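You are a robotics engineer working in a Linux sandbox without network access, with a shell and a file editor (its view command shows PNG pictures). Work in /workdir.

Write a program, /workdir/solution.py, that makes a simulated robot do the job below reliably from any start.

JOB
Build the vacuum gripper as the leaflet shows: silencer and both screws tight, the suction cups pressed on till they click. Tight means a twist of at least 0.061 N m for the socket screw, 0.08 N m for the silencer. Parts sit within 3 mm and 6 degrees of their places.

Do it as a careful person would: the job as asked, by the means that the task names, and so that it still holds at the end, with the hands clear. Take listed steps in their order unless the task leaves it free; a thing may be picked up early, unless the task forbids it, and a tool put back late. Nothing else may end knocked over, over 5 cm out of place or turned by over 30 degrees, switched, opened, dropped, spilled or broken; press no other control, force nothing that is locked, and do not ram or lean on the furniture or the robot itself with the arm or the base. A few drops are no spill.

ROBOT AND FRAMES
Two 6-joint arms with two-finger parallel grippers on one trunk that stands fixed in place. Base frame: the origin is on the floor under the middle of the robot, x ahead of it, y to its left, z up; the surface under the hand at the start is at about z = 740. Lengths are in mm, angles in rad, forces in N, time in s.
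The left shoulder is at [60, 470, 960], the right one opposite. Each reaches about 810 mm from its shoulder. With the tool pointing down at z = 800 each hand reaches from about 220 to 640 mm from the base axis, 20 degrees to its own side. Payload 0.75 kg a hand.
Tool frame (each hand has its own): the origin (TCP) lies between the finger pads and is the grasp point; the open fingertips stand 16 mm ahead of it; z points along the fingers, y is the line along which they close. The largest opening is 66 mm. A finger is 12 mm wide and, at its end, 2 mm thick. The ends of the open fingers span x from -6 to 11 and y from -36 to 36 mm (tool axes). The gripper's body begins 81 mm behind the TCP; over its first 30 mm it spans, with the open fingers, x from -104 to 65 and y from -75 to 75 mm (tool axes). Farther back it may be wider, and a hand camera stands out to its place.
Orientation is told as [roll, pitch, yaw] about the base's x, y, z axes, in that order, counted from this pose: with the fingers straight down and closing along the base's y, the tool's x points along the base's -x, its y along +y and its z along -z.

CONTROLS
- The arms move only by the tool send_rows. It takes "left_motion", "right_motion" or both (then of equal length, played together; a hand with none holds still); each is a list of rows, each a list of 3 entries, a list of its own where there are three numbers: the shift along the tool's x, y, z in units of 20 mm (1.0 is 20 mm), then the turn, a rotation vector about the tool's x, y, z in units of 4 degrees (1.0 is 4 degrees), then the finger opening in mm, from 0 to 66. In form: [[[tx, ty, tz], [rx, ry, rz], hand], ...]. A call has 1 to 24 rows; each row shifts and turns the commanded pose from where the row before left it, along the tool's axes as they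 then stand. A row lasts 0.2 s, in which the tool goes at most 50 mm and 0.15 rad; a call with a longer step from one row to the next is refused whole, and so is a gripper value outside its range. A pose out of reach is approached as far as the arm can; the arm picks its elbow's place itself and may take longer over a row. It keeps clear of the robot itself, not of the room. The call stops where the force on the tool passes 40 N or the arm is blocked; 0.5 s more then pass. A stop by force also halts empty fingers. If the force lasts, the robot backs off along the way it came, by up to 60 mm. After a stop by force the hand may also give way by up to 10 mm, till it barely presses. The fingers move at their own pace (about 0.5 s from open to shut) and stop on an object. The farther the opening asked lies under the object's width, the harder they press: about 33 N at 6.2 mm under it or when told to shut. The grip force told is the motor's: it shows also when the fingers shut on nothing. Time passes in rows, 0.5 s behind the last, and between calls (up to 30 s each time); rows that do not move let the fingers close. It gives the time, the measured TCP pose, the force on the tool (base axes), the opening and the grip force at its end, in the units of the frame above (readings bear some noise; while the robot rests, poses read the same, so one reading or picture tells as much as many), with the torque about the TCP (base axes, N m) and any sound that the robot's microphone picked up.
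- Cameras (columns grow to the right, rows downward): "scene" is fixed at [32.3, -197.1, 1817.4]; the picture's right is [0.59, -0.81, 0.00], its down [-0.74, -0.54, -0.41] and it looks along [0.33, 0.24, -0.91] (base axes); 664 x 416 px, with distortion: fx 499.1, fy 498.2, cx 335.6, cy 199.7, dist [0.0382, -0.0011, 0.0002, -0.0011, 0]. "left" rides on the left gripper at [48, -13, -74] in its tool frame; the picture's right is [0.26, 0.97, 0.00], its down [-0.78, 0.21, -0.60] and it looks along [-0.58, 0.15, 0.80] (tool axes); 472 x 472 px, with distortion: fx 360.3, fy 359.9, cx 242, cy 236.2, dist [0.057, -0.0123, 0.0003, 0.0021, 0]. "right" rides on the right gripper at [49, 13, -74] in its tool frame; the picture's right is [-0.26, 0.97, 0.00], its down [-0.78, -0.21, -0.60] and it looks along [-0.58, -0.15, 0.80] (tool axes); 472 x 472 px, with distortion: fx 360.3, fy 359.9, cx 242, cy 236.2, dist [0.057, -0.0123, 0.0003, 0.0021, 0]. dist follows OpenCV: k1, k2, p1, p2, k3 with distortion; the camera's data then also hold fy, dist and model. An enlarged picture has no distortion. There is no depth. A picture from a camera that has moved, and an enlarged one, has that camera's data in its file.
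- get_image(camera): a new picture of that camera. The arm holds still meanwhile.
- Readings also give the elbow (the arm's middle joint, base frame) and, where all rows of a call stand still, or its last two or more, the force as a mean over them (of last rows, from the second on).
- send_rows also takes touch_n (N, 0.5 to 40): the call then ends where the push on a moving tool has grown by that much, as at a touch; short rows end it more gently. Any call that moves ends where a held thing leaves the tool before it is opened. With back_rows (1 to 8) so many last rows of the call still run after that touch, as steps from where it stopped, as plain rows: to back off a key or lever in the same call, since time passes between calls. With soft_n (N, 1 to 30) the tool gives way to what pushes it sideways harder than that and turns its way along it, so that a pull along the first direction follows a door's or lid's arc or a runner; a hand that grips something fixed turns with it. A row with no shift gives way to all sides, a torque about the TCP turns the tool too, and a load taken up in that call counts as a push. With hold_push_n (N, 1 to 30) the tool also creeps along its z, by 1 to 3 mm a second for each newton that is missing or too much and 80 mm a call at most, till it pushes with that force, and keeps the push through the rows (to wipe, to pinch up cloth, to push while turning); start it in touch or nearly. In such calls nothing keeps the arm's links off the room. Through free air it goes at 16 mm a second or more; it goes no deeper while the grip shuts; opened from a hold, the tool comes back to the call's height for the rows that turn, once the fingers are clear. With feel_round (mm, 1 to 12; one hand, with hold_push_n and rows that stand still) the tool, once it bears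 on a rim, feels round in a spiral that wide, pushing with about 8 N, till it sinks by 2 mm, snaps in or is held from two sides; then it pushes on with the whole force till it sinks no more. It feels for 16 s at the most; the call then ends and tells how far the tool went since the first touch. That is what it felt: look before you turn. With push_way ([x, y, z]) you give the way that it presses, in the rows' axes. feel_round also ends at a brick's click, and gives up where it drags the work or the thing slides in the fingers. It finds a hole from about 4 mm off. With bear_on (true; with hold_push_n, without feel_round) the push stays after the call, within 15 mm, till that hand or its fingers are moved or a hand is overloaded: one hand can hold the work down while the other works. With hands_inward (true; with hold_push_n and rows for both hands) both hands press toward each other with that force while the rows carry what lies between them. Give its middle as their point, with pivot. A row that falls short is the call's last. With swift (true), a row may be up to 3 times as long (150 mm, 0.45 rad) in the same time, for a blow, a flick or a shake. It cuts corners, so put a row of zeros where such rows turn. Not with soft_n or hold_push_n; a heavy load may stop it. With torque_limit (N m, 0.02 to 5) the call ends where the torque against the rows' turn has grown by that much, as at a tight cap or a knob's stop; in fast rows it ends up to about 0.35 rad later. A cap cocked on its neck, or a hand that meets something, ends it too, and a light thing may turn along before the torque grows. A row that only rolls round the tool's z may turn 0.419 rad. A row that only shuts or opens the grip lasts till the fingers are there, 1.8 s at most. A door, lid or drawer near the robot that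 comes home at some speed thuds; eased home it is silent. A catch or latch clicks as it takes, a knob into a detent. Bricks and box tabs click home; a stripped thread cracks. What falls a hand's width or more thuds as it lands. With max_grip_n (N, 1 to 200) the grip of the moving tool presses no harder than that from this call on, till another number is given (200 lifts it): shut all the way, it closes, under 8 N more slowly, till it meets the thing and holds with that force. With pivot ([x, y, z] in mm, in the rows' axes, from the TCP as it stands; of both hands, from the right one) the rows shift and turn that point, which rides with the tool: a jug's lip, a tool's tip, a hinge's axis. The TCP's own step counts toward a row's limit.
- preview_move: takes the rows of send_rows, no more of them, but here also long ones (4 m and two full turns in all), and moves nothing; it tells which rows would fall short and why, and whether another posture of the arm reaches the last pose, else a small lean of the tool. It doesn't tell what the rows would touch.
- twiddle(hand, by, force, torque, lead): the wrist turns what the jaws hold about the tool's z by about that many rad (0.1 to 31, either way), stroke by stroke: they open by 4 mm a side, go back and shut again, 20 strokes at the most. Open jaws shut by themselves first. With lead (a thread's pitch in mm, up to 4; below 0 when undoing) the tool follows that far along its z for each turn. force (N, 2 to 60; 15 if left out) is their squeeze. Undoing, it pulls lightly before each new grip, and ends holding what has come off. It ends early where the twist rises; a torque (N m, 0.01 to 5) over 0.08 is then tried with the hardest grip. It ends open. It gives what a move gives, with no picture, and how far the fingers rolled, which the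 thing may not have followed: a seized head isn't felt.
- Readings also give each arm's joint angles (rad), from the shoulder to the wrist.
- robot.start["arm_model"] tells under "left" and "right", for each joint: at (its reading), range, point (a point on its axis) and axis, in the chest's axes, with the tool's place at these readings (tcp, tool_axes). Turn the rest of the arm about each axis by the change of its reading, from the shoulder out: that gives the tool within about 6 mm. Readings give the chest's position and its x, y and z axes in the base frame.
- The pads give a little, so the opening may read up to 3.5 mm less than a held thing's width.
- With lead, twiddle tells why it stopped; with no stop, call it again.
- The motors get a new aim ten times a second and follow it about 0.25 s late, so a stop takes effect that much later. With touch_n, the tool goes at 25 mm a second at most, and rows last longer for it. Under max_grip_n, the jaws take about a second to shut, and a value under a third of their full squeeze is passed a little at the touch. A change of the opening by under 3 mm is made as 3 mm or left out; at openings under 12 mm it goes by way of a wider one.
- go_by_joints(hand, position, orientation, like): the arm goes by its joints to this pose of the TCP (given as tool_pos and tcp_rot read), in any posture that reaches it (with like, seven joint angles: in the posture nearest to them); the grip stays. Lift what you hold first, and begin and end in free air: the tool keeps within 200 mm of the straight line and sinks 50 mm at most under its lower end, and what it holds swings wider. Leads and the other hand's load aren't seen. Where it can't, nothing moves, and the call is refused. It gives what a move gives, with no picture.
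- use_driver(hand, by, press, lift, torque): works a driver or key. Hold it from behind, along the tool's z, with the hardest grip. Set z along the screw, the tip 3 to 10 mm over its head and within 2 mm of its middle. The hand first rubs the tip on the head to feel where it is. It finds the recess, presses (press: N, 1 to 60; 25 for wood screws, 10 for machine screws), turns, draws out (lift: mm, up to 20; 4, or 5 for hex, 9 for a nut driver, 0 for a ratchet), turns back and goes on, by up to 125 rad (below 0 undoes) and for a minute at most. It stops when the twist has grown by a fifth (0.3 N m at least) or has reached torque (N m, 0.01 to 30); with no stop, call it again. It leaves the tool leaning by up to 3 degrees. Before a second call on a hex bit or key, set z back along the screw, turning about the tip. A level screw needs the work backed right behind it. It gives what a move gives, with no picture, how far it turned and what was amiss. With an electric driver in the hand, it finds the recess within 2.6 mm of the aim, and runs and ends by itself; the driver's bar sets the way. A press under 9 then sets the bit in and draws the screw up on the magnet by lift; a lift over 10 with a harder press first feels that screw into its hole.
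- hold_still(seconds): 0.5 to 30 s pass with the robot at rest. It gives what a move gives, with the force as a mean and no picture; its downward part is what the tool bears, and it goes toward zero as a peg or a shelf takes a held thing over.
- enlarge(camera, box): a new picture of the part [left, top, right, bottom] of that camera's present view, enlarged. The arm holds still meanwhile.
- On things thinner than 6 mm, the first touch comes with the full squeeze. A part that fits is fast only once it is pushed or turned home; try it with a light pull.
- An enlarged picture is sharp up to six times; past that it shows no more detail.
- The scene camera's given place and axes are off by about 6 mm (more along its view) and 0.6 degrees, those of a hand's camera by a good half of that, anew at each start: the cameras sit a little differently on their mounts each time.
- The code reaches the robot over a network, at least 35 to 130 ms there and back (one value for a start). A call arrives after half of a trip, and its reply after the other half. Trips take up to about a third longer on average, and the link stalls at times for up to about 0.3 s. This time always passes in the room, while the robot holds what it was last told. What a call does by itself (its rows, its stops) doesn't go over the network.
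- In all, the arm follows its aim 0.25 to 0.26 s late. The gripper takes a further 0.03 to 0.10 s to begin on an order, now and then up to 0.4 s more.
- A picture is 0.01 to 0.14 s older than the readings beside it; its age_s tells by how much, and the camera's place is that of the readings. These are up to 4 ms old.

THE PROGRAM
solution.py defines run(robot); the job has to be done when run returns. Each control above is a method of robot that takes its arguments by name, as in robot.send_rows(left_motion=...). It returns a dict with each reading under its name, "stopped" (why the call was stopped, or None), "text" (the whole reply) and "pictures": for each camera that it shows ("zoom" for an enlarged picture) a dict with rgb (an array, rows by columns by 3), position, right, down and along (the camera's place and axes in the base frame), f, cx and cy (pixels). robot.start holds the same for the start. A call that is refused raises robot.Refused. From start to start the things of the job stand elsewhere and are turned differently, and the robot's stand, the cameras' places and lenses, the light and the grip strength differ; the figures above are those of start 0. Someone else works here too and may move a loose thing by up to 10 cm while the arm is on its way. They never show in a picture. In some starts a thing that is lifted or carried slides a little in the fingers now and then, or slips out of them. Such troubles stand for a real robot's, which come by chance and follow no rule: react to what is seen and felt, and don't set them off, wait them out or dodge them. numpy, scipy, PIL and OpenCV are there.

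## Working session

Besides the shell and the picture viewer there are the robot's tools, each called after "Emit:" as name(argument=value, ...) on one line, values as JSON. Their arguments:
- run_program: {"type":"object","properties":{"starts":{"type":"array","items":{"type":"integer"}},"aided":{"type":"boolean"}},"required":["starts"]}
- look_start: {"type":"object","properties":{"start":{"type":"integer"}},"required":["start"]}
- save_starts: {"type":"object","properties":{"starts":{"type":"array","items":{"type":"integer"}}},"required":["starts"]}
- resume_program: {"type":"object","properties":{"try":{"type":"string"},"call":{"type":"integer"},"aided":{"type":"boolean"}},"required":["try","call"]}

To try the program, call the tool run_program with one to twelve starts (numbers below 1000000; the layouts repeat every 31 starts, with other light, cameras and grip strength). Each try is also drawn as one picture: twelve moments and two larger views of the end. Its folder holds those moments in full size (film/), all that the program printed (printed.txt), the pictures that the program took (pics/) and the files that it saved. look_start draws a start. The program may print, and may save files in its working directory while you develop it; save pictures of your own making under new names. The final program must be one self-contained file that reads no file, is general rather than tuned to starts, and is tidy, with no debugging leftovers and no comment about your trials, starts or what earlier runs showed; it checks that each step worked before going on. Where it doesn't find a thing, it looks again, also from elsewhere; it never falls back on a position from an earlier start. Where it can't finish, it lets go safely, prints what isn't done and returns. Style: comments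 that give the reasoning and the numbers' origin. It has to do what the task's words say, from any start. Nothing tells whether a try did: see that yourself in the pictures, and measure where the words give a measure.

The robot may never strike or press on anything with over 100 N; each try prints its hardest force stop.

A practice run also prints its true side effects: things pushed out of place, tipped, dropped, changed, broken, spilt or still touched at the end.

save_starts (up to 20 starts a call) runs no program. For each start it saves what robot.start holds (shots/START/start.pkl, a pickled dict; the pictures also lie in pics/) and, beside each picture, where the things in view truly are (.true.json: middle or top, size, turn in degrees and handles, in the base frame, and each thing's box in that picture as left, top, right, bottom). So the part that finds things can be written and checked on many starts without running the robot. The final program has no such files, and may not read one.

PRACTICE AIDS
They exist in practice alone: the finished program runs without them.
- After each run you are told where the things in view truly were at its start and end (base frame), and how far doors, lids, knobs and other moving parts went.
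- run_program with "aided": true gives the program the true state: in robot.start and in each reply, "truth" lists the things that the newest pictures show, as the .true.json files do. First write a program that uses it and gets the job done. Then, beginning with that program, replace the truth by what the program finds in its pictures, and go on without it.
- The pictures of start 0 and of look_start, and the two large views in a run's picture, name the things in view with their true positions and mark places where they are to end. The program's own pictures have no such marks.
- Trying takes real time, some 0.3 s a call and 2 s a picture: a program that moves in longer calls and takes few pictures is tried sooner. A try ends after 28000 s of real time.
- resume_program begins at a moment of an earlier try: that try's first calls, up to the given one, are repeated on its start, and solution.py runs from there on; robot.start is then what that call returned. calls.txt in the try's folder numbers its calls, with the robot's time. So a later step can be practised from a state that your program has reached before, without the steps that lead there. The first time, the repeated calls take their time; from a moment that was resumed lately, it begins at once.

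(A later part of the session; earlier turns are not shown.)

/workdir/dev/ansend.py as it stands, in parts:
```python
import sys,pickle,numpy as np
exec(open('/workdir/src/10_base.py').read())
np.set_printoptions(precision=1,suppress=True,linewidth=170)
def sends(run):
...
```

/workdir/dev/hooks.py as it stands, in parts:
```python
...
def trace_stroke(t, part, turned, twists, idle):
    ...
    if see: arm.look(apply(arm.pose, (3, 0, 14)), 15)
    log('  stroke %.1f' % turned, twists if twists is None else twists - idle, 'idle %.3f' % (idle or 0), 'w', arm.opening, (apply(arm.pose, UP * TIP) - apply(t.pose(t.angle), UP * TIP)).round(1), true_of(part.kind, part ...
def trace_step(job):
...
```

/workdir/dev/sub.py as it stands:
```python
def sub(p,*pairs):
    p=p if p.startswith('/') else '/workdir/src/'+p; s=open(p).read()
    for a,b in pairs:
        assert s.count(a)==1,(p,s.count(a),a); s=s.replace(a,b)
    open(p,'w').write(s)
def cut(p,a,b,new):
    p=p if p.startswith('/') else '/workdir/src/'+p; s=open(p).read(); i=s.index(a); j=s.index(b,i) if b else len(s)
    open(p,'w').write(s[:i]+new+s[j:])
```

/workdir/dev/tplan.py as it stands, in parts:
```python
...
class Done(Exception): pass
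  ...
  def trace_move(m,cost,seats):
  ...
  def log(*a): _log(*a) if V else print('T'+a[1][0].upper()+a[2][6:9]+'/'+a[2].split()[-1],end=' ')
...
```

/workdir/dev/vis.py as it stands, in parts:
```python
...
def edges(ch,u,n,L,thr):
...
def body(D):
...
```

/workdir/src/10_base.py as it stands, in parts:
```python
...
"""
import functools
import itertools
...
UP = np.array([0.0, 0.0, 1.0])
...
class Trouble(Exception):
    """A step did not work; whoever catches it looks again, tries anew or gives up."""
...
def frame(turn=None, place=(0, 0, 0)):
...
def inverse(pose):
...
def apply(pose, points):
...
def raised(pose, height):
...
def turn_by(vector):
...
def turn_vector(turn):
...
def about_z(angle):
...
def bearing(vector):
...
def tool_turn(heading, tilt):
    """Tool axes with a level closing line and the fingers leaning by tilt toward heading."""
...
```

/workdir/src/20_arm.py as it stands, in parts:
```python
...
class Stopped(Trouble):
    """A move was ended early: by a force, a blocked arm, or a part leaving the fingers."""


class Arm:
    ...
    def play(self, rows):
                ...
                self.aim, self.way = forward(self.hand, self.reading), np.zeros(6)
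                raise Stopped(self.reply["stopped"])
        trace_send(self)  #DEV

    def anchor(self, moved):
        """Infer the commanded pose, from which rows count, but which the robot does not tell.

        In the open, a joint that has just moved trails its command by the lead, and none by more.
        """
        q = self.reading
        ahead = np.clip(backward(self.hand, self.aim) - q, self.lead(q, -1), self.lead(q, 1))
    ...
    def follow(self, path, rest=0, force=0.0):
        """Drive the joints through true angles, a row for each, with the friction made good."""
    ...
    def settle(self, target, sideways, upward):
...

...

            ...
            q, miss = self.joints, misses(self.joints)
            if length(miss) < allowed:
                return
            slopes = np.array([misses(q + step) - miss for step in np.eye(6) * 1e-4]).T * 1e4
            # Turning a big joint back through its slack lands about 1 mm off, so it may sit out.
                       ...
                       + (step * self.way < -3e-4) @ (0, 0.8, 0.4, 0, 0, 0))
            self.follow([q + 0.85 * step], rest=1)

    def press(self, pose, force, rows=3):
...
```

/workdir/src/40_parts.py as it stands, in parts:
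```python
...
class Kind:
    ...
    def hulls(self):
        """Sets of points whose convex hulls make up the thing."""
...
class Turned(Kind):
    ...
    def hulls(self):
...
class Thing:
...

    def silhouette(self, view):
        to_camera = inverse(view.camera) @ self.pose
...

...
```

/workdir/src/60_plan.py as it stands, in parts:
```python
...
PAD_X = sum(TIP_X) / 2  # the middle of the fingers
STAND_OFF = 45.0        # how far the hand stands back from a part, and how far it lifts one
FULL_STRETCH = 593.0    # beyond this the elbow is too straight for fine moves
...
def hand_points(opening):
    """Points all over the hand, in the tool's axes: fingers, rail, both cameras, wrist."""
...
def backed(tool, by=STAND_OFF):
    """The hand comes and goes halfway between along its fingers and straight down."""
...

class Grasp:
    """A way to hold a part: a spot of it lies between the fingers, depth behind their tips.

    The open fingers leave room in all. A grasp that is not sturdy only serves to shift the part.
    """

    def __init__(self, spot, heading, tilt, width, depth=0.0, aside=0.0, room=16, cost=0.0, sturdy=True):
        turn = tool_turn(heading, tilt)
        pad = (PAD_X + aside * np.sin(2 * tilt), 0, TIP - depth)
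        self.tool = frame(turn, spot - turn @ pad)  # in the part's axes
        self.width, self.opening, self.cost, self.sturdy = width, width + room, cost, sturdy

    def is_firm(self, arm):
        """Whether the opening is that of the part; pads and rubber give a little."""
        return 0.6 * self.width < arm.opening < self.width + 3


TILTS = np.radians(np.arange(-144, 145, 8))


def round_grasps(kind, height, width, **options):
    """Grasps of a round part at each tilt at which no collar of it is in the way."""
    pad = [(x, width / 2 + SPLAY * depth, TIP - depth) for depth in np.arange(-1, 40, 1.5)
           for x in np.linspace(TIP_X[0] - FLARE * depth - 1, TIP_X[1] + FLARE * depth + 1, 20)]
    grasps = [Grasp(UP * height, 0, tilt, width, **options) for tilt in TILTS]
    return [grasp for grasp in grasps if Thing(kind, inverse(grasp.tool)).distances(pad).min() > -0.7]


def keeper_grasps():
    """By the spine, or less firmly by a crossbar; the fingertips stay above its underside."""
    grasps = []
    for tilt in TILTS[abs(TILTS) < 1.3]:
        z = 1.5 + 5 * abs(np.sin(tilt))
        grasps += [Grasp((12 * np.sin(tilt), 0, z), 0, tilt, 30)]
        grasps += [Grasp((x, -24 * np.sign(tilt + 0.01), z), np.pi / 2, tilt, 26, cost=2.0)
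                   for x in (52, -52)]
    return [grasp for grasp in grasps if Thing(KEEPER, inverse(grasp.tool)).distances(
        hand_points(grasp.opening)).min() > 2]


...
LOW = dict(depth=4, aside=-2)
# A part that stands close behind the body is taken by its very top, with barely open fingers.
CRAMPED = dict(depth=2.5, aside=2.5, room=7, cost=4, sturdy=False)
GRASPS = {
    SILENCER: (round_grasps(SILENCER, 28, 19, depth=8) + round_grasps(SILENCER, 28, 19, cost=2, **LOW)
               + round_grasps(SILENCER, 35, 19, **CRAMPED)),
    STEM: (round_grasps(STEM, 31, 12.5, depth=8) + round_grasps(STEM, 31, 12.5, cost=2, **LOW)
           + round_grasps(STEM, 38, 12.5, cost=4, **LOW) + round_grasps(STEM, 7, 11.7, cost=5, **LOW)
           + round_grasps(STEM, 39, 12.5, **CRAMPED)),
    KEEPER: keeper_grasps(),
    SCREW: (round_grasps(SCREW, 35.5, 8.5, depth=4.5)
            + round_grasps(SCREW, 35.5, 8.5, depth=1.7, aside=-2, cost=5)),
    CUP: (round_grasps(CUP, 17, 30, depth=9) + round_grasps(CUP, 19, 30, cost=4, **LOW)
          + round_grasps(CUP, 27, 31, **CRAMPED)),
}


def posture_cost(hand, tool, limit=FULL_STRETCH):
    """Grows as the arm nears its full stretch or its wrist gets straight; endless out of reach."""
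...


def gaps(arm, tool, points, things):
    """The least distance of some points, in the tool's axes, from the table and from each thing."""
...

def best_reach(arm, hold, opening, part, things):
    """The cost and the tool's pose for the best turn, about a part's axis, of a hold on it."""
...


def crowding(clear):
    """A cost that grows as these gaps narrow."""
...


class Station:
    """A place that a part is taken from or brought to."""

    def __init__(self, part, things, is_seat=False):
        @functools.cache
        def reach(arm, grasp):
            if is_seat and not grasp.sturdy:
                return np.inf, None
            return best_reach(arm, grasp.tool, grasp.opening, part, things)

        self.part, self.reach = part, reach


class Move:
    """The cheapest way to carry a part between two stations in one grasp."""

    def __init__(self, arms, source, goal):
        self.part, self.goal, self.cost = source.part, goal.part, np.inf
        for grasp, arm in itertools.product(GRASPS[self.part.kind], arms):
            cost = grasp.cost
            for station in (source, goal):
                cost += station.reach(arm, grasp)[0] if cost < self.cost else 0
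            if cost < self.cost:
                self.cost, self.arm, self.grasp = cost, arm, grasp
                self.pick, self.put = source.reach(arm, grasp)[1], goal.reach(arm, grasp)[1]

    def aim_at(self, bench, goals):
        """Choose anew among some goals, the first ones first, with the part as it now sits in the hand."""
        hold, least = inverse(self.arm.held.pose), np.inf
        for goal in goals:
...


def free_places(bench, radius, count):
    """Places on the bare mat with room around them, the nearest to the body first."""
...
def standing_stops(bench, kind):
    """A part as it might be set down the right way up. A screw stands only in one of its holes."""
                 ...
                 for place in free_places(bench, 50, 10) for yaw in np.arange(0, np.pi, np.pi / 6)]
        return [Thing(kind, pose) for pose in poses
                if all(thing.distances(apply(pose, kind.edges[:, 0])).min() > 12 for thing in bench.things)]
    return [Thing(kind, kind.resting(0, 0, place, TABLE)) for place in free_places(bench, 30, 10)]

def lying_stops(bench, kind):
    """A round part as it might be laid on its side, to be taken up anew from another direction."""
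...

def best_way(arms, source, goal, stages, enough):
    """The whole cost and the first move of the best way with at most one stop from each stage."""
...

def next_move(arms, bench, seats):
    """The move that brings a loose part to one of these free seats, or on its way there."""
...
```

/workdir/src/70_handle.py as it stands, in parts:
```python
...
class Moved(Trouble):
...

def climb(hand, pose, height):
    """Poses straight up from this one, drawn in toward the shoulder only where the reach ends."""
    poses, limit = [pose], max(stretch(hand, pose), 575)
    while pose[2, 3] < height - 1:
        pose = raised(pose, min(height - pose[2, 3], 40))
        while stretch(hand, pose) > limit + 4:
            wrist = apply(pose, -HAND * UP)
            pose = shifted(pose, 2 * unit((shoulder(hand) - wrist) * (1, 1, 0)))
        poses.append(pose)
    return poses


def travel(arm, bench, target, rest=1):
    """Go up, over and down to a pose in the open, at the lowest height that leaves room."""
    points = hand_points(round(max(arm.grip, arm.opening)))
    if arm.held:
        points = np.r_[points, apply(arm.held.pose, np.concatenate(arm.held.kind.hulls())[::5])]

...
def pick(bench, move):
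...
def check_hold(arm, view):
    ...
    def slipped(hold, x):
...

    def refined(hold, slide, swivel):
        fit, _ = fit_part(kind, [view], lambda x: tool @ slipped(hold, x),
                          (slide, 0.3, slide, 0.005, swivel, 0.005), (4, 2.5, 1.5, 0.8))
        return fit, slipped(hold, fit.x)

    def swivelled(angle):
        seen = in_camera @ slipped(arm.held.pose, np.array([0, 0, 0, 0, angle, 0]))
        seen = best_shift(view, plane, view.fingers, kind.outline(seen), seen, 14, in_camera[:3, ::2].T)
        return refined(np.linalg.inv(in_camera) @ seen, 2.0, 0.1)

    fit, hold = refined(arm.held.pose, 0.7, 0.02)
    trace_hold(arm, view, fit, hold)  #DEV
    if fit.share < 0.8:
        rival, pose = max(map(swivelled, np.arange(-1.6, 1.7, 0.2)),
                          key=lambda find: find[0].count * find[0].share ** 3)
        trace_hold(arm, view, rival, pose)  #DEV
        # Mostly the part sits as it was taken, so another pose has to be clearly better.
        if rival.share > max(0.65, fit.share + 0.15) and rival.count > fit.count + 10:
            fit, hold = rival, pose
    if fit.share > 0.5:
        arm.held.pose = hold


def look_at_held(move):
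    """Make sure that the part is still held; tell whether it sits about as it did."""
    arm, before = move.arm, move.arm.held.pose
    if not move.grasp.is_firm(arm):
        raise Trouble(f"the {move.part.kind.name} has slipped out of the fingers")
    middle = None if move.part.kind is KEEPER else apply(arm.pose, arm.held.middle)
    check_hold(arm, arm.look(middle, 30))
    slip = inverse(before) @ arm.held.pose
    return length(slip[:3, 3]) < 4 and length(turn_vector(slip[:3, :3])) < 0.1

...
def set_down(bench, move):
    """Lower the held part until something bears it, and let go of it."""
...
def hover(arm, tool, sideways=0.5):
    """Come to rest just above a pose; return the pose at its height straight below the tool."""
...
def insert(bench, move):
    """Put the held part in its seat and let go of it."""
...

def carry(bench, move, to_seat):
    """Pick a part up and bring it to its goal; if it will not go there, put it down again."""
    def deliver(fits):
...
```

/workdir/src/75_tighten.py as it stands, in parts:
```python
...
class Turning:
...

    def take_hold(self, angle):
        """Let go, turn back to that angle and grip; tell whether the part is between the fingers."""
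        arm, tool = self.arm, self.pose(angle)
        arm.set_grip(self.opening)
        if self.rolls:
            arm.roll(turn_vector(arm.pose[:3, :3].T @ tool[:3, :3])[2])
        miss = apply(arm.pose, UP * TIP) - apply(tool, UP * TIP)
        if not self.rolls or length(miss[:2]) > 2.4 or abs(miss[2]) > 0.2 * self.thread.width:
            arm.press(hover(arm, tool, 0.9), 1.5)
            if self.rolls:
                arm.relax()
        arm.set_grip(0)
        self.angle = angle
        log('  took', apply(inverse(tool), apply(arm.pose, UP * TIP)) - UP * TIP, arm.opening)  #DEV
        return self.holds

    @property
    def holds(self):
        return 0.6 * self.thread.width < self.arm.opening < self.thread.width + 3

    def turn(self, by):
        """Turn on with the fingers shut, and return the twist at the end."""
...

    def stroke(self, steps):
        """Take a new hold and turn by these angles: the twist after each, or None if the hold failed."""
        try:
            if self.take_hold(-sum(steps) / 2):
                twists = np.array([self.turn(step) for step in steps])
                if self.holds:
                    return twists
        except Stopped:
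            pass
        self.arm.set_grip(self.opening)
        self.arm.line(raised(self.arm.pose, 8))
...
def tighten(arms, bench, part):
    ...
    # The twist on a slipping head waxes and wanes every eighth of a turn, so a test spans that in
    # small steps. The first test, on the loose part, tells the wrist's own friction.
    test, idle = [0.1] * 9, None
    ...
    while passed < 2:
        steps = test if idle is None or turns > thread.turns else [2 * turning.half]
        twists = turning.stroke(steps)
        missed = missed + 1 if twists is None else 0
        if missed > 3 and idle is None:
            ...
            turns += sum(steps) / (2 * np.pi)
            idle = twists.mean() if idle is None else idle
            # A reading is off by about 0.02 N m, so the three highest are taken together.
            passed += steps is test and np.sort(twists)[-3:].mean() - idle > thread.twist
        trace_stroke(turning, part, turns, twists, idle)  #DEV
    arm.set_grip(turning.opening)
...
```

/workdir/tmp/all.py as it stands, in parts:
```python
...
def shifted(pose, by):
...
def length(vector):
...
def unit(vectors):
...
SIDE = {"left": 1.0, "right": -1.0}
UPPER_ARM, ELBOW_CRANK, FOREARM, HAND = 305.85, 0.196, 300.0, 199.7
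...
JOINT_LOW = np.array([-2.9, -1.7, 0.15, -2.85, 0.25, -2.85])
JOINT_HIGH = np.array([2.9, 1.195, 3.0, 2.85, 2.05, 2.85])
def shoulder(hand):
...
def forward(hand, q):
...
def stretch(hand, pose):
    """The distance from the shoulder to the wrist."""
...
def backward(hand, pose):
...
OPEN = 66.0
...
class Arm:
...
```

```bash
cd /workdir; sed -n 1,94p src/10_base.py | grep -n "^def \|^class \|^[A-Z_]* =" ; python3 - <<'EOF'
exec(open('/workdir/dev/sub.py').read())
cut('60_plan.py','class Grasp:','def keeper_grasps','''class Grasp:
    """A way to hold a part: a spot of it lies between the fingers, depth behind their tips.

    The hand tilts about its closing line and leans across it. Open, it leaves room mm in all.
    """

    def __init__(self, spot, heading, tilt, width, depth=0.0, aside=0.0, room=16, cost=0.0, lean=0.0):
        turn = tool_turn(heading, tilt) @ turn_by((lean, 0, 0))
        pad = (PAD_X + aside * np.sin(2 * tilt), 0, TIP - depth)
        slope = abs(turn[2, 1])  # of the closing line; the higher finger has to get a grip, too
        self.tool = frame(turn, spot - UP * slope * width / 2 - turn @ pad)  # in the part's axes
        self.width, self.cost = width, cost
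        self.opening = round((width + room) / np.sqrt(1 - slope**2))

    def is_firm(self, arm):
        """Whether the opening is that of the part; pads and rubber give a little."""
        return 0.6 * self.width < arm.opening < self.width + 3


TILTS = np.radians(np.arange(-144, 145, 8))


def round_grasps(kind, height, width, **options):
    """Grasps of a round part at each tilt at which no collar of it is in the way."""
    pad = [(x, width / 2 + SPLAY * depth, TIP - depth) for depth in np.arange(-1, 40, 1.5)
           for x in np.linspace(TIP_X[0] - FLARE * depth - 1, TIP_X[1] + FLARE * depth + 1, 20)]
    grasps = [Grasp(UP * height, 0, tilt, width, **options) for tilt in TILTS]
    return [grasp for grasp in grasps if Thing(kind, inverse(grasp.tool)).distances(pad).min() > -0.7]


def pinches(height, width):
    """Grasps of a standing part by its very top, with barely open fingers."""
    return [Grasp(UP * height, 0, tilt, width, depth=2.5, aside=3, room=7, cost=5 * abs(lean), lean=lean)
            for lean in (0, 0.15, -0.15, 0.3, -0.3, 0.45, -0.45) for tilt in np.linspace(-1.2, 1.2, 41)]


''')
cut('60_plan.py','# A part that stands close behind','def posture_cost','''GRASPS = {
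    SILENCER: round_grasps(SILENCER, 28, 19, depth=8) + round_grasps(SILENCER, 28, 19, cost=2, **LOW),
    STEM: (round_grasps(STEM, 31, 12.5, depth=8) + round_grasps(STEM, 31, 12.5, cost=2, **LOW)
           + round_grasps(STEM, 38, 12.5, cost=4, **LOW) + round_grasps(STEM, 7, 11.7, cost=5, **LOW)),
    KEEPER: keeper_grasps(),
    SCREW: (round_grasps(SCREW, 35.5, 8.5, depth=4.5)
            + round_grasps(SCREW, 35.5, 8.5, depth=1.7, aside=-2, cost=5)),
    CUP: round_grasps(CUP, 17, 30, depth=9) + round_grasps(CUP, 19, 30, cost=4, **LOW),
}
# These are too weak for fitting a part, but get it out from close behind the body.
PINCHES = {SILENCER: pinches(37, 19), STEM: pinches(40, 12.5), CUP: pinches(27, 31)}


''')
cut('60_plan.py','def best_reach','def crowding','''def best_reach(arm, hold, opening, part, things, spins=32):
    """The cost and the tool's pose for the best turn, about a part's axis, of a hold on it."""
    spins = np.linspace(0, 2 * np.pi, 2 if part.kind is KEEPER else spins, endpoint=False)
    tools = [part.pose @ frame(about_z(spin)) @ hold for spin in spins]
    ways = [(posture_cost(arm.hand, tool) + 0.75 * np.arccos(min(-tool[2, 2], 1)) ** 2, tool)
            for tool in tools if abs(tool[2, 1]) < 0.15 + abs(hold[2, 1]) and tool[2, 2] < -0.25]
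    best = np.inf, None
    for cost, tool in sorted(ways, key=first):
        if cost >= best[0]:
            break
        ends = backed(tool), raised(tool, STAND_OFF)
        if things[0].distances(apply(tool, hand_points(opening))).min() < 0:
            continue  # the body; this quick test spares most of the slow ones
        if any(np.isinf(posture_cost(arm.hand, end, FULL_STRETCH + 4)) for end in ends):
            continue
        steps = [share * (inverse(tool) @ end)[:3, 3] for end in ends for share in (0.4, 1)]
        swept = np.concatenate([hand_points(opening) + step for step in [0] + steps])
        best = min(best, (cost + crowding(gaps(arm, tool, swept, things)), tool), key=first)
    return best


''')
cut('60_plan.py','class Station:','    def aim_at','''class Station:
    """A place that a part is taken from or brought to."""

    def __init__(self, part, things, spins=32):
        @functools.cache
        def reach(arm, grasp):
            return best_reach(arm, grasp.tool, grasp.opening, part, things, spins)

        self.part, self.reach = part, reach

    def hardship(self, arms, grasps=None):
        move = Move(arms, self, self, grasps)
        return (move.cost + move.grasp.cost) / 2 if move.grasp else np.inf


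class Move:
    """The cheapest way to carry a part between two stations in one grasp."""

    def __init__(self, arms, source, goal, grasps=None):
        self.part, self.goal, self.cost, self.grasp = source.part, goal.part, np.inf, None
        for grasp, arm in itertools.product(grasps or GRASPS[self.part.kind], arms):
            cost = grasp.cost
            for station in (source, goal):
                cost += station.reach(arm, grasp)[0] if cost < self.cost else 0
            if cost < self.cost:
                self.cost, self.arm, self.grasp = cost, arm, grasp
                self.pick, self.put = source.reach(arm, grasp)[1], goal.reach(arm, grasp)[1]

''')
cut('60_plan.py','def next_move',None,'''def freeing_move(arms, bench, kinds):
    """A move into the open for a part that the hand could hardly take once its turn has come."""
    built = []
    for kind in SEATINGS:
        built += bench.free_seats(kind)
        for part in bench.loose(kind) if kind in kinds and kind in PINCHES else []:
            things = bench.besides(part)
            if abs(part.pose[2, 2] - 1) > 0.1 or Station(part, things + built).hardship(arms) < 6.5:
                continue
            source = Station(part, things, spins=128)
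            grasps = sorted(PINCHES[kind], key=lambda grasp: source.hardship(arms, [grasp]))[:4]
            stops = [Station(stop, things) for stop in standing_stops(bench, kind)]
            moves = [(Move(arms, source, stop, grasps), stop.hardship(arms)) for stop in stops]
            cost, move = min(((move.cost + later, move) for move, later in moves if later < 4),
                             key=first, default=(np.inf, None))
            log('freeing', kind.name, part.middle, cost, move and move.grasp and move.grasp.tool[2, 1])  #DEV
            if np.isfinite(cost):
                trace_move(move, cost, [])  #DEV
                return move
    return None


def next_move(arms, bench, seats):
    """The move that brings a loose part to one of these free seats, or on its way there."""
    kind = seats[0].kind
    if not bench.loose(kind):
        raise Trouble(f"no {kind.name} is to be seen")
    # Once the stems stand in the body, they bar the way to what is behind it.
    if move := freeing_move(arms, bench, SEATINGS if len(bench.fitted) < 2 else [kind]):
        return move
    sources, goals = ([Station(part, bench.besides(part)) for part in parts]
                      for parts in (bench.loose(kind), seats))
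    hardship = {station: station.hardship(arms) for station in sources + goals}
    costs = [[min(Move(arms, source, goal).cost, 20) for goal in goals] for source in sources]
    pairs = [(sources[i], goals[j]) for i, j in zip(*linear_sum_assignment(costs))]
    # The hardest seat comes first, while the fewest parts are in the way.
    for source, goal in sorted(pairs, key=lambda pair: -hardship[pair[1]]):
        least = hardship[source] + hardship[goal]
        if np.isinf(least):
            continue
        is_upright = source.part.pose[2, 2] > 0.9 and kind is not SCREW
        stages = [[Station(stop, bench.besides(source.part)) for stop in stops(bench, kind)]
                  for stops in (lying_stops, standing_stops)[int(is_upright):]]
        cost, move = best_way(arms, source, goal, stages, least + 3)
        if np.isfinite(cost):
            trace_move(move, cost, seats)  #DEV
            return move
    raise Trouble(f"there is no way to bring a {kind.name} to its place")


''')
sub('10_base.py',('1.195','1.2'))
EOF
export OMP_NUM_THREADS=1; (python3 dev/tplan.py -v 4 12 19 > tmp/c1.txt 2>&1 &  python3 dev/tplan.py -v 28 30 14 > tmp/c2.txt 2>&1; wait); cat tmp/c1.txt tmp/c2.txt | grep "free\|RELAY\|!!\|^[0-9]*s$\|Error" | sed 's/\[0 0s v0\]//; s/  */ /g' | cut -c1-170
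```

```text
18:UP = np.array([0.0, 0.0, 1.0])
19:TOOL_DOWN = np.diag([-1.0, 1.0, -1.0])  # the tool's axes at roll = pitch = yaw = 0
22:class Trouble(Exception):
26:def first(pair):
30:def frame(turn=None, place=(0, 0, 0)):
38:def inverse(pose):
42:def apply(pose, points):
46:def shifted(pose, by):
50:def raised(pose, height):
54:def turn_by(vector):
58:def turn_vector(turn):
62:def nudged(pose, step):
67:def about_y(angle):
72:def about_z(angle):
77:def length(vector):
81:def unit(vectors):
86:def angle_between(a, b):
90:def bearing(vector):
94:def turn_onto(a, b):
 4 [57 0s v26] freeing suction cup [657. -89. 754.] 6.449133182903602 -0.25347024677186236
[57 0s v26] MOVE suction cup right [657. -89. 754.] -> [390. 0. 754.] RELAY w 31 cost 6.4 pick 35/586 [ 0.1 0.7 -2.8] put 35/543 [-0.7 1.1 -0.9]
62s
12 [57 0s v26] freeing stem [641. -3. 766.] 4.87508770717468 0.0
[57 0s v26] MOVE stem right [641. -3. 766.] -> [ 450. -120. 766.] RELAY w 12.5 cost 4.9 pick 58/580 [ 1.1 0.4 -1.3] put 58/514 [-1.1 1.3 2.2]
[57 0s v26] freeing suction cup [604. -60. 754.] 2.8813243537117694 0.0
[57 0s v26] MOVE suction cup right [604. -60. 754.] -> [390. 60. 754.] RELAY w 31 cost 2.9 pick 41/573 [ 0.7 0.7 -1.1] put 41/515 [ 0.9 0.6 -1.4]
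96s
19 [57 0s v26] freeing suction cup [520. -16. 754.] 3.8633474678815674 -0.29552020666133955
[57 0s v26] MOVE suction cup right [520. -16. 754.] -> [ 410. -160. 754.] RELAY w 31 cost 3.9 pick 17/584 [ 0.1 1. -1.9] put 17/459 [-0.4 0.9 0.1]
86s
28 [57 0s v26] freeing silencer [593. 52. 761.] 3.0621765099197122 0.13255086477370057
[57 0s v26] MOVE silencer left [593. 52. 761.] -> [350. 60. 760.] RELAY w 19 cost 3.1 pick 29/578 [-0.2 0.8 -2.5] put 29/537 [-0.5 1.3 -0.7]
69s
30 [57 0s v26] freeing suction cup [645. 66. 754.] inf None
[57 0s v26] freeing suction cup [645. 66. 754.] inf None
[57 0s v26] MOVE screw right [599. -97. 763.] -> [430. 140. 744.] RELAY w 8.5 cost 24.2 pick 40/551 [-0.8 0.7 -1.8] put 47/575 [-0.9 0.6 1.2]
[57 0s v26] MOVE screw right [ 598. -130. 763.] -> [430. 140. 744.] RELAY w 8.5 cost 24.3 pick 40/549 [-0.8 0.8 -1.7] put 47/575 [-0.9 0.6 1.2]
[57 0s v26] freeing suction cup [645. 66. 754.] inf None
[57 0s v26] freeing suction cup [645. 66. 754.] inf None
[57 0s v26] freeing suction cup [645. 66. 754.] inf None
[57 0s v26] freeing suction cup [645. 66. 754.] inf None
!!NOWAY suc 100s
14 [57 0s v26] freeing suction cup [608. -75. 754.] 3.065578772236276 -0.13255086477370057
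[57 0s v26] MOVE suction cup right [608. -75. 754.] -> [ 390. -280. 754.] RELAY w 31 cost 3.1 pick 29/575 [-0.2 0.7 -2.6] put 29/483 [-0.1 1.4 0.2]
!!none scr [57 0s v26] tighten right lean 0.00 half 1.20 cost 3.1
56s
```

```bash
cd /workdir; python3 - <<'EOF'
exec(open('/workdir/dev/sub.py').read())
sub('20_arm.py',
('''                raise Stopped(self.reply["stopped"])
''','''                raise Stopped(self.reply["stopped"])
            if any("out of reach" in key for key in self.reply):
                # A row that falls short ends the call.
                wanted = self.aim
                self.anchor(False)
                if length((wanted - self.aim)[:3, 3]) > 12 or abs(wanted - self.aim)[:3, :3].max() > 0.08:
                    raise Stopped("the arm could not follow")
                break
'''),
('''            if length(miss) < allowed:
                return
''','''            if length(miss) < allowed or self.read("contact_force")[2] > 9:
                return  # there, or borne by something
'''),
('''            self.follow([q + 0.85 * step], rest=1)
''','''            self.follow([q + step * min(0.85, 0.08 / (length(step) + 1e-9))], rest=1)
'''),
('''    """A move was ended early: by a force, a blocked arm, or a part leaving the fingers."""''',
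'''    """A move was ended early: by a force, by the arm's limits, or by a part leaving the fingers."""'''))
cut('70_handle.py','def climb','def travel','''def climb(hand, pose, height):
    """Poses straight up from this one, but drawn in where the reach ends, and tilted where the
    wrist's range does."""
    poses, limit = [pose], max(stretch(hand, pose), 575)
    steps = int(np.ceil((height - 1 - pose[2, 3]) / 40))
    for z in np.linspace(pose[2, 3], height, max(steps, 0) + 1)[1:]:
        pose = raised(pose, z - pose[2, 3])
        while stretch(hand, pose) > limit + 4:
            wrist = apply(pose, -HAND * UP)
            pose = shifted(pose, 2 * unit((shoulder(hand) - wrist) * (1, 1, 0)))
        pose = forward(hand, np.clip(backward(hand, pose), JOINT_LOW, JOINT_HIGH))
        poses.append(pose)
    return poses


''')
cut('70_handle.py','    def refined(hold','def look_at_held','''    def refined(hold, slide, swivel):
        fit, _ = fit_part(kind, [view], lambda x: tool @ slipped(hold, x),
                          (slide, 0.3 + 3 * abs(lean), slide, 0.005 + abs(lean) / 6, swivel, 0.005),
                          (4, 2.5, 1.5, 0.8))
        return fit, slipped(hold, fit.x)

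    def swivelled(angle):
        seen = in_camera @ slipped(hold, np.array([0, 0, 0, 0, angle, 0]))
        seen = best_shift(view, plane, view.fingers, kind.outline(seen), seen, 14, in_camera[:3, ::2].T)
        return refined(np.linalg.inv(in_camera) @ seen, 2.0, 0.1)

    def merit(find):
        return find[0].count * find[0].share ** 3

    # Fingers that lean across a part may have squared it with their faces, or partly so.
    lean = np.arcsin(arm.held.pose[1, 2])
    squaring = lean * unit(np.cross((0, 1, 0), arm.held.pose[:3, 2]))
    fit, hold = max((refined(slipped(arm.held.pose, np.r_[0, 0, 0, share * squaring]), 0.7, 0.02)
                     for share in np.linspace(0, 1, 1 + round(abs(lean) / 0.12))), key=merit)
    trace_hold(arm, view, fit, hold)  #DEV
    if fit.share < 0.8:
        rival, pose = max(map(swivelled, np.arange(-1.6, 1.7, 0.2)), key=merit)
        trace_hold(arm, view, rival, pose)  #DEV
        # Mostly the part sits as it was taken, so another pose has to be clearly better.
        if rival.share > max(min(0.65, fit.share + 0.3), fit.share + 0.15) and rival.count > fit.count + 10:
            arm.held.pose = pose
            return
    if fit.share > 0.5:
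        arm.held.pose = hold


''')
EOF
python3 dev/sv.py '028_start27' 2 1.2 92 93
```

```text
(no output)
```

View /workdir/tmp/m.png

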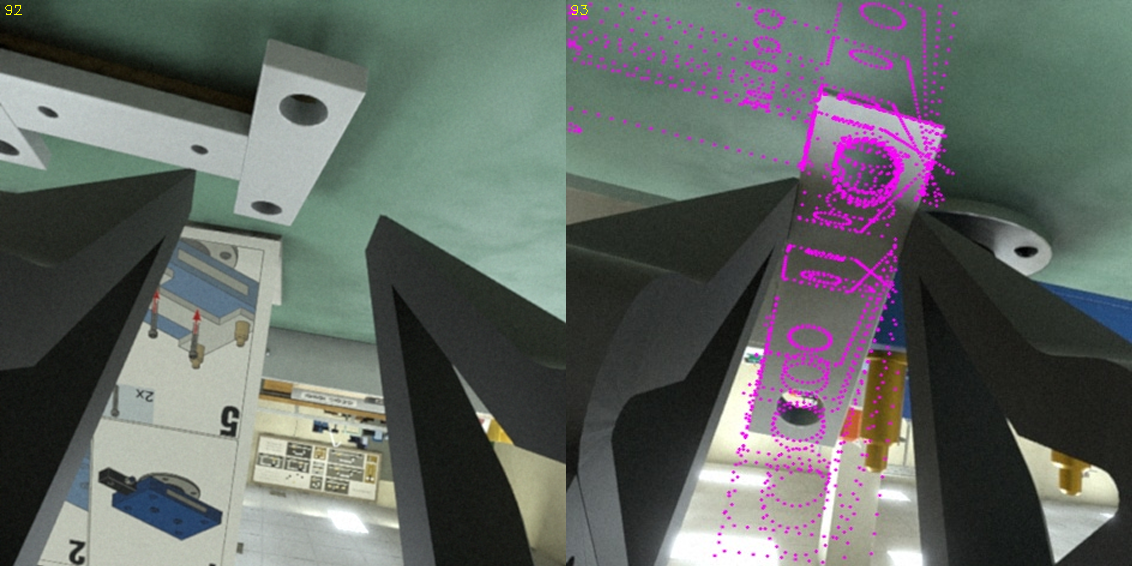

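```bash
cd /workdir && python3 - <<'EOF'
exec(open('/workdir/dev/sub.py').read())
sub('60_plan.py',
('''        return [Thing(kind, pose) for pose in poses
                if all(thing.distances(apply(pose, kind.edges[:, 0])).min() > 12 for thing in bench.things)]
''','''        way_down = np.concatenate([kind.edges[:, 0] + UP * z for z in range(0, 100, 20)])
        return [Thing(kind, pose) for pose in poses
                if all(thing.distances(apply(pose, way_down)).min() > 12 for thing in bench.things)]
'''),
('''def best_way(''','''def hanging_stops(bench, arm):
    """A held part as it might be lowered just as it hangs, to fall over when it is let go."""
    points = np.r_[arm.held.points, hand_points(OPEN) + 2 * UP]
    stops = []
    for place in free_places(bench, 50, 10):
        turn = tool_turn(bearing(place - shoulder(arm.hand)), 0.3)
        tool = frame(turn, (*place[:2], TABLE - (points @ turn[2]).min()))
        stops.append(Thing(arm.held.kind, tool @ arm.held.pose))
    return stops


def best_way('''))
sub('40_parts.py',
('''    def silhouette(self, view):''','''    @property
    def points(self):
        return apply(self.pose, np.concatenate(self.kind.hulls())[::5])

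    def silhouette(self, view):'''))
sub('70_handle.py',
('''np.r_[points, apply(arm.held.pose, np.concatenate(arm.held.kind.hulls())[::5])]''','''np.r_[points, arm.held.points]'''))
cut('70_handle.py','def carry',None,'''def deliver(bench, move, to_seat):
    stands_in_hole = move.part.kind is SCREW and move.goal.pose[2, 2] > 0.999
    part = insert(bench, move) if to_seat or stands_in_hole else set_down(bench, move)
    (bench.fitted.append if to_seat else bench.put_down)(part)


def put_back(bench, move):
    """Put down a part that did not get to its goal, if need be wherever there is room."""
    arm, kind = move.arm, move.part.kind
    places = [move.part] + standing_stops(bench, kind) + lying_stops(bench, kind)
    for _ in range(3):
        if arm.held and move.grasp.is_firm(arm):
            with contextlib.suppress(Trouble):
                arm.line(raised(arm.pose, 30))
                look_at_held(move)
                move.aim_at(bench, places + hanging_stops(bench, arm))
                places = [place for place in places if place is not move.goal]
                deliver(bench, move, to_seat=False)


def carry(bench, move, to_seat):
    try:
        pick(bench, move)
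        deliver(bench, move, to_seat)
    except Moved:
        raise
    except Trouble:
        log('PUT BACK', sys.exc_info()[1]) if move.arm.held else 0  #DEV
        move.grasp.cost += 1.0  # so that the next try differs
        put_back(bench, move)
        raise


''')
sub('10_base.py',('import functools','import contextlib\nimport functools'))
cut('75_tighten.py','    def take_hold','    @property','''    def take_hold(self, angle):
        """Let go, turn back to that angle and grip; tell whether the part is between the fingers."""
        arm, tool = self.arm, self.pose(angle)
        arm.set_grip(self.opening)
        if self.rolls:
            arm.roll(turn_vector(arm.pose[:3, :3].T @ tool[:3, :3])[2])
        else:
            arm.press(hover(arm, tool, 0.9), 1.5)
        for _ in range(3):
            miss = apply(arm.pose, UP * TIP) - apply(tool, UP * TIP)
            if length(miss[:2]) < 2.4 and abs(miss[2]) < 0.2 * self.thread.width:
                break
            arm.press(hover(arm, tool, 0.9), 1.5)
            if self.rolls:
                arm.relax()
        arm.set_grip(0)
        self.angle = angle
        log('  took', apply(inverse(tool), apply(arm.pose, UP * TIP)) - UP * TIP, arm.opening)  #DEV
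        return self.holds

''')
sub('75_tighten.py',
('''    def stroke(self, steps):
        """Take a new hold and turn by these angles: the twist after each, or None if the hold failed."""
        try:
            if self.take_hold(-sum(steps) / 2):
                twists = np.array([self.turn(step) for step in steps])
                if self.holds:
                    return twists
        except Stopped:
            pass
''','''    def stroke(self, steps, is_loose):
        """Take a new hold and turn by these angles: the twist after each, or None if the hold failed."""
        with contextlib.suppress(Stopped):
            if self.take_hold(-sum(steps) / 2):
                if is_loose:
                    self.arm.press(self.arm.pose, 3)  # or the wandering hand might lift it out
                twists = np.array([self.turn(step) for step in steps])
                if is_loose:
                    self.arm.relax()
                if self.holds:
                    return twists
'''),
('''small steps. The first test, on the loose part, tells the wrist's own friction.''',
 '''small steps. A first test, once the thread has caught, tells the wrist's own friction.'''),
('''        steps = test if idle is None or turns > thread.turns else [2 * turning.half]
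        twists = turning.stroke(steps)
''','''        steps = test if turns > (0.7 if idle is None else thread.turns) else [2 * turning.half]
        twists = turning.stroke(steps, is_loose=turning.rolls and turns < 0.7)
'''),
('''            idle = twists.mean() if idle is None else idle
            # A reading is off by about 0.02 N m, so the three highest are taken together.
            passed += steps is test and np.sort(twists)[-3:].mean() - idle > thread.twist
''','''            if steps is test:
                idle = twists.mean() if idle is None else idle
                # A reading is off by about 0.02 N m, so the three highest are taken together.
                passed += np.sort(twists)[-3:].mean() - idle > thread.twist
'''))
EOF
sed -i 's/twists - idle,/twists - (idle or 0),/' dev/hooks.py
for s in 1 4 7 9 10 11 14 21 27 28; do echo "== $s"; grep "tighten\|stroke" runs/028_start$s/log.txt | python3 -c "
import sys,re,numpy as np
out=''
for l in sys.stdin:
    if 'tighten' in l: out+='\n  '+' '.join(l.split('tighten')[1].split()[::2][:3])+':'
    else:
        t=l.split('stroke')[1].split()[0]
        if 'None' in l: out+=' MISS@'+t; continue
        v=np.array(re.search(r'stroke \S+ \[(.*?)\]',l).group(1).split(),float)
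        if len(v)>1:
            m=re.search(r'(\d+)\.\] t(\d+) y(\S+)\.0',l); out+=' %s:%.0f(%s y%s)'%(t,1000*np.sort(v)[-3:].mean(),m and m.group(1),m and m.group(3))
print(out[1:])"; done
```

```text
== 1
  left 0.06 1.20: 0.1:20(808 y42) 3.3:213(806 y94) 3.5:220(806 y94)
  left 0.00 1.20: 0.1:17(804 y-21) 6.4:60(799 y13) 6.5:67(799 y12) 6.7:60(799 y11) 6.8:70(799 y10)
  left 0.00 1.20: 0.1:37(806 y-47) 6.4:37(799 y-110) 6.5:70(799 y-125) 6.7:70(799 y-127)
== 4
  right 0.06 1.20: 0.1:17(808 y107) MISS@2.8 3.3:260(806 y158) 3.5:237(806 y158)
  right 0.54 0.65: 0.1:23(804 y-58) 6.3:57(799 y-22) 6.4:43(799 y-23) 6.6:83(799 y-24) 6.7:83(799 y-28)
  right 0.34 0.65: 0.1:20(804 y-68) 6.3:73(799 y-32) 6.4:63(799 y-35) 6.6:77(799 y-37)
== 7
  right 0.02 1.20: 0.1:13(810 y-29) 3.3:213(806 y-27) 3.5:240(806 y-27)
  left 0.00 1.20: 0.1:27(804 y-34) 6.4:100(799 y5) 6.5:103(799 y4)
  left 0.00 1.20: 0.1:30(805 y-86) 6.4:67(799 y-99) 6.5:33(799 y-102) 6.7:63(799 y-104)
== 9
  right 0.02 1.20: 0.1:33(808 y99) 3.3:310(806 y139) 3.5:330(806 y139)
  right 0.32 0.65: 0.1:23(804 y-72) 6.3:107(799 y-53) 6.4:110(799 y-55)
  left 0.30 0.65: 0.1:37(804 y-54) 6.3:113(799 y-40) 6.4:97(799 y-43)
== 10
  right 0.00 1.20: 0.1:17(809 y-108) 3.3:237(806 y-70) 3.5:207(806 y-70)
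  right 0.00 1.20: 0.1:17(804 y-139) 6.4:63(799 y-118) 6.5:63(799 y-119)
  right 0.00 1.20: 0.1:23(805 y-29) 6.4:147(799 y-58) 6.5:77(799 y-59)
== 11
  right 0.00 1.20: 0.1:17(808 y69) 3.3:243(806 y120) 3.5:243(806 y120)
  right 0.00 1.20: 0.1:17(804 y-140) 6.4:57(799 y-111) 6.5:90(799 y-112) 6.7:80(799 y-113)
  right 0.00 1.20: 0.1:20(804 y-9) 6.4:63(799 y11) 6.5:83(799 y10)
== 14
  right 0.00 1.20: 0.1:17(808 y-71) 3.3:277(806 y-33) 3.5:253(806 y-33)
  right 0.06 1.20: 0.1:13(804 y-58) 6.4:117(799 y-28) 6.5:103(799 y-28)
  right 0.00 1.20: 0.1:30(804 y-158) 6.4:100(799 y-133) 6.5:93(799 y-134)
== 21
  right 0.00 1.20: 0.1:10(809 y5) 3.3:217(806 y24) 3.5:250(806 y24)
  right 0.06 1.20: 0.1:27(804 y-13) 6.4:117(799 y8) 6.5:110(799 y6)
  right 0.00 1.20: 0.1:17(804 y-92) 6.4:53(799 y-66) 6.5:70(799 y-67) 6.7:63(799 y-68)
== 27
  right 0.00 1.20: 0.1:23(809 y93) 3.3:227(806 y128) 3.5:230(806 y128)
  right 0.06 1.20: 0.1:17(804 y-32) 6.4:117(799 y-15) 6.5:87(799 y-16)
  right 0.02 1.20: 0.1:17(804 y-149) 6.4:147(799 y-132) 6.5:97(799 y-133)
== 28
  right 0.06 1.20: 0.1:17(811 y69) 3.3:280(806 y68) 3.5:267(806 y68)
  left 0.34 0.65: 0.1:27(804 y-93) 6.3:73(799 y-63) 6.4:73(799 y-65)
  left 0.06 1.20: 0.1:27(804 y-52) 6.4:90(799 y-34) 6.5:100(799 y-38)
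```

```bash
cd /workdir && for s in 1 7 10 11 21 14; do echo "== $s $(grep -m3 width runs/028_start$s/log.txt | tail -1 | awk '{print $6}')"; grep "stroke 6\.[3-9]" runs/028_start$s/log.txt | python3 -c "
import sys,re,numpy as np
for l in sys.stdin:
    v=np.array(re.search(r'stroke \S+ \[(.*?)\]',l).group(1).split(),float)
    if len(v)>1: print(' '.join('%3d'%round(100*x) for x in v),'| mean %3.0f'%(1000*v.mean()),re.sub(' +',' ',l.split('idle')[1]).split('] [')[0])"; done
```

```text
== 1 26.6
  4   7   6   5   5   3   1   0   2 | mean  37  0.049 w 7.1 [-0.5 1.3 1.1
  4   8   6   1   6   4  -1  -3  -3 | mean  24  0.049 w 7.1 [-0.5 1.2 1.5
  2   5   3   7   6  -1   4  -4  -5 | mean  19  0.049 w 7.1 [-0.3 1.2 2. 
  2   5   7   6   8   5  -3   2   5 | mean  41  0.049 w 7.1 [-0.6 1.4 1.8
  0   1  -4   3   5   3   2   1  -7 | mean   4  0.031 w 7.1 [-0.3 0.1 1.2
  4   0   4   4  10   5   6   4   1 | mean  42  0.031 w 7.3 [ 0.3 -1.4 1.4
  0  -1   0   3   8   3   6   4   7 | mean  33  0.031 w 7.3 [ 0.4 -1.6 1.8
== 7 29.1
  6   8   9  13   8   8   4   6   5 | mean  74  0.001 w 7.0 [ 0.1 -0.5 0.4
  7  10   8  11  10   7   6   3   4 | mean  73  0.001 w 7.1 [ 0.3 -1.2 0.9
  5   5   6   3   0   1  -1   2   9 | mean  33  0.025 w 6.8 [-0.5 0.5 0.6
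  3   4   3   2  -3   1  -2  -1   2 | mean  10  0.025 w 6.8 [-0.5 0.6 0.5
  3   7   5   5  -3  -2  -2   4   7 | mean  27  0.025 w 6.8 [-0.9 0.9 0.6
== 10 30.2
  5   5   6   0   1  -7   2   5   8 | mean  28  0.050 w 7.0 [-0.9 -0.4 0.8
  5   4   9   1   3  -1   0  -1   5 | mean  28  0.050 w 6.8 [-1.1 -0.5 1.2
  3   3   2  -3   3   7  12  15  17 | mean  66  0.030 w 6.7 [-0.5 0.5 2. 
  5   8   3   1  -4   6   1   9   2 | mean  34  0.030 w 7.0 [-1. 0.4 0.2
== 11 26.2
  3  -1  -1   1   1   5   5   7   2 | mean  24  0.021 w 7.2 [-1. -0.6 1. 
  5   2   2   5  -1   3   6  11  10 | mean  48  0.021 w 7.2 [-0.5 -0.3 1.2
  6   1   4   2   0   3   6   8  10 | mean  44  0.021 w 7.0 [ 0.1 -0.1 1.3
  6   6   4   2   0   5   2   3   7 | mean  39  0.019 w 7.2 [-0.9 0.4 0.8
  0   6   8   0   2   8   7   5   9 | mean  50  0.019 w 7.2 [-1.8 0. 0.7
== 21 28.3
  4   3  -3   2   4   9  13  11  11 | mean  60  0.001 w 6.8 [-0.5 0.6 1.9
  5   7   4   2  -6   5   9  10  14 | mean  56  0.001 w 6.5 [-2.2 -0.3 1.4
  7   6  -1  -2   2  -3   2   2   3 | mean  18  0.039 w 6.8 [-1.8 0. 0.4
  5   7   6   0  -2  -2  -2  -1   8 | mean  21  0.039 w 6.8 [-1.5 0.1 0.6
  7   4   7   0   0  -1   1  -1   5 | mean  24  0.039 w 6.8 [-1.5 -0. 0.4
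== 14 26.0
 10  11  13  11   9   8   7   2   0 | mean  79  0.024 w 6.8 [-0.7 -0.4 2.4
  8  10   5  12   8   9   3   3   1 | mean  66  0.024 w 6.8 [-1.4 -0.6 2.1
 13   8   7   5   6   7   4   5   9 | mean  71  -0.005 w 6.8 [-0.8 0.9 1.6
  9   9   6   7   3   5   4   7  10 | mean  67  -0.005 w 7.0 [-0.1 1.2 2. 
```

```bash
cd /workdir && cat > tmp/t12.py <<'EOF'
exec(open('/workdir/dev/ansend.py').read().split("if __name__")[0])
import re
run=sys.argv[1]
for s in sys.argv[2:]:
    L=open('/workdir/runs/%s_start%s/log.txt'%(run,s)).read().split('\n'); S=sends('%s_start%s'%(run,s))
    num=lambda l:int(l[1:].split()[0])
    idx=[i for i,l in enumerate(L) if 'tighten' in l]
    for i in idx:
        j=next((k for k in range(i,len(L)) if 'checkpoint' in L[k]),len(L)-2); a,b=num(L[i]),num(L[j])
        X=[x for x in S if a+4<x[0]<b-1]; tw=[-x[6]@forward(x[1],x[3])[:3,2] for x in X]
        dq=np.diff([x[3][5] for x in X],prepend=X[0][3][5])*(-SIDE[X[-1][1]]); w=np.array([x[7] for x in X]); tw=np.array(tw)
        shut=w<np.median(w[np.abs(dq-0.1)<0.04])+2
        f=lambda m:'%4.0f+-%2.0f(%2d)'%(1000*tw[m].mean(),1000*tw[m].std()/np.sqrt(max(m.sum(),1)),m.sum()) if m.any() else '-'
        small=shut&(dq>0.04)&(dq<0.2); k=np.cumsum(small)
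        print(s,' '.join(L[i].split()[4:7:2]),'w%4.1f'%w[shut].mean(),'open back',f(~shut&(dq<-0.5)),'big fwd',f(shut&(dq>0.5)),'first test',f(small&(k<=9)),'tight',f(small&(k>9)))
EOF
python3 tmp/t12.py 028 1 7 10 11 21 14 27 4 9
```

```text
1 left 0.06 w17.6 open back   -9+- 5(10) big fwd   48+-13( 8) first test   32+- 5( 9) tight  203+-10(18)
1 left 0.00 w 7.1 open back   -2+- 6(20) big fwd   27+- 7(16) first test   49+- 6( 9) tight   78+- 6(36)
1 left 0.00 w 7.0 open back  -12+- 8(19) big fwd   24+- 5(16) first test   31+-10( 9) tight   58+- 7(27)
7 right 0.02 w17.5 open back   -4+- 6(10) big fwd   45+-19( 8) first test   24+- 6( 9) tight  189+-13(18)
7 left 0.00 w 7.1 open back   10+- 6(18) big fwd   15+- 7(16) first test    1+- 8( 9) tight   75+- 6(18)
7 left 0.00 w 7.1 open back   -8+- 6(19) big fwd    6+- 4(16) first test   25+- 9( 9) tight   48+- 6(27)
10 right 0.00 w17.5 open back  -15+- 7(10) big fwd   46+-18( 8) first test   44+- 6( 9) tight  205+-12(18)
10 right 0.00 w 7.1 open back   11+- 5(18) big fwd    9+- 5(16) first test   50+- 5( 9) tight   78+- 9(18)
10 right 0.00 w 7.0 open back   12+- 4(18) big fwd   18+- 8(16) first test   30+- 8( 9) tight   79+-13(18)
11 right 0.00 w17.5 open back   -3+- 7(10) big fwd   51+-30( 8) first test   30+- 5( 9) tight  226+-11(18)
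11 right 0.00 w 7.1 open back   -3+- 6(19) big fwd    7+- 7(16) first test   21+- 5( 9) tight   58+- 6(27)
11 right 0.00 w 7.1 open back  -13+- 4(18) big fwd   16+- 8(16) first test   19+- 7( 9) tight   63+- 7(18)
21 right 0.00 w17.5 open back   -3+- 5(10) big fwd   44+-17( 8) first test   20+- 3( 9) tight  200+-11(18)
21 right 0.06 w 6.9 open back   -5+- 5(18) big fwd   17+- 6(16) first test    1+- 7( 9) tight   58+-12(18)
21 right 0.00 w 7.1 open back   -4+- 6(19) big fwd   17+- 4(16) first test   39+- 6( 9) tight   61+- 7(27)
14 right 0.00 w17.5 open back  -22+- 7(10) big fwd   39+-16( 8) first test   18+- 7( 9) tight  240+-10(18)
14 right 0.06 w 7.1 open back   -8+- 6(18) big fwd    3+- 7(16) first test   24+- 5( 9) tight   97+- 9(18)
14 right 0.00 w 7.1 open back   -9+- 5(18) big fwd   20+- 8(16) first test   -5+-10( 9) tight   63+- 6(18)
27 right 0.00 w17.6 open back   12+- 6(10) big fwd   57+-26( 8) first test   25+- 8( 9) tight  206+-10(18)
27 right 0.06 w 6.9 open back   -2+- 5(18) big fwd   15+- 6(16) first test   10+- 4( 9) tight   53+-13(18)
27 right 0.02 w 7.0 open back    4+- 5(18) big fwd   19+- 7(16) first test    8+- 5( 9) tight   68+-13(18)
4 right 0.06 w17.5 open back   -7+- 6(11) big fwd   61+-25( 8) first test   43+- 5( 9) tight  241+-10(18)
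4 right 0.54 w 6.9 open back   10+- 3(33) big fwd  -23+- 6(29) first test   -8+- 7( 9) tight   28+- 6(36)
4 right 0.34 w 7.0 open back    6+- 3(32) big fwd    5+- 4(29) first test   17+- 6( 9) tight   51+- 7(27)
9 right 0.02 w17.3 open back   -1+- 6(10) big fwd   57+-28( 8) first test   32+- 9( 9) tight  291+-12(18)
9 right 0.32 w 7.0 open back    7+- 4(31) big fwd    6+- 4(29) first test    2+- 7( 9) tight   60+-10(18)
9 left 0.30 w 7.0 open back    3+- 4(32) big fwd    6+- 6(29) first test   -6+-11( 9) tight   55+- 9(18)
```

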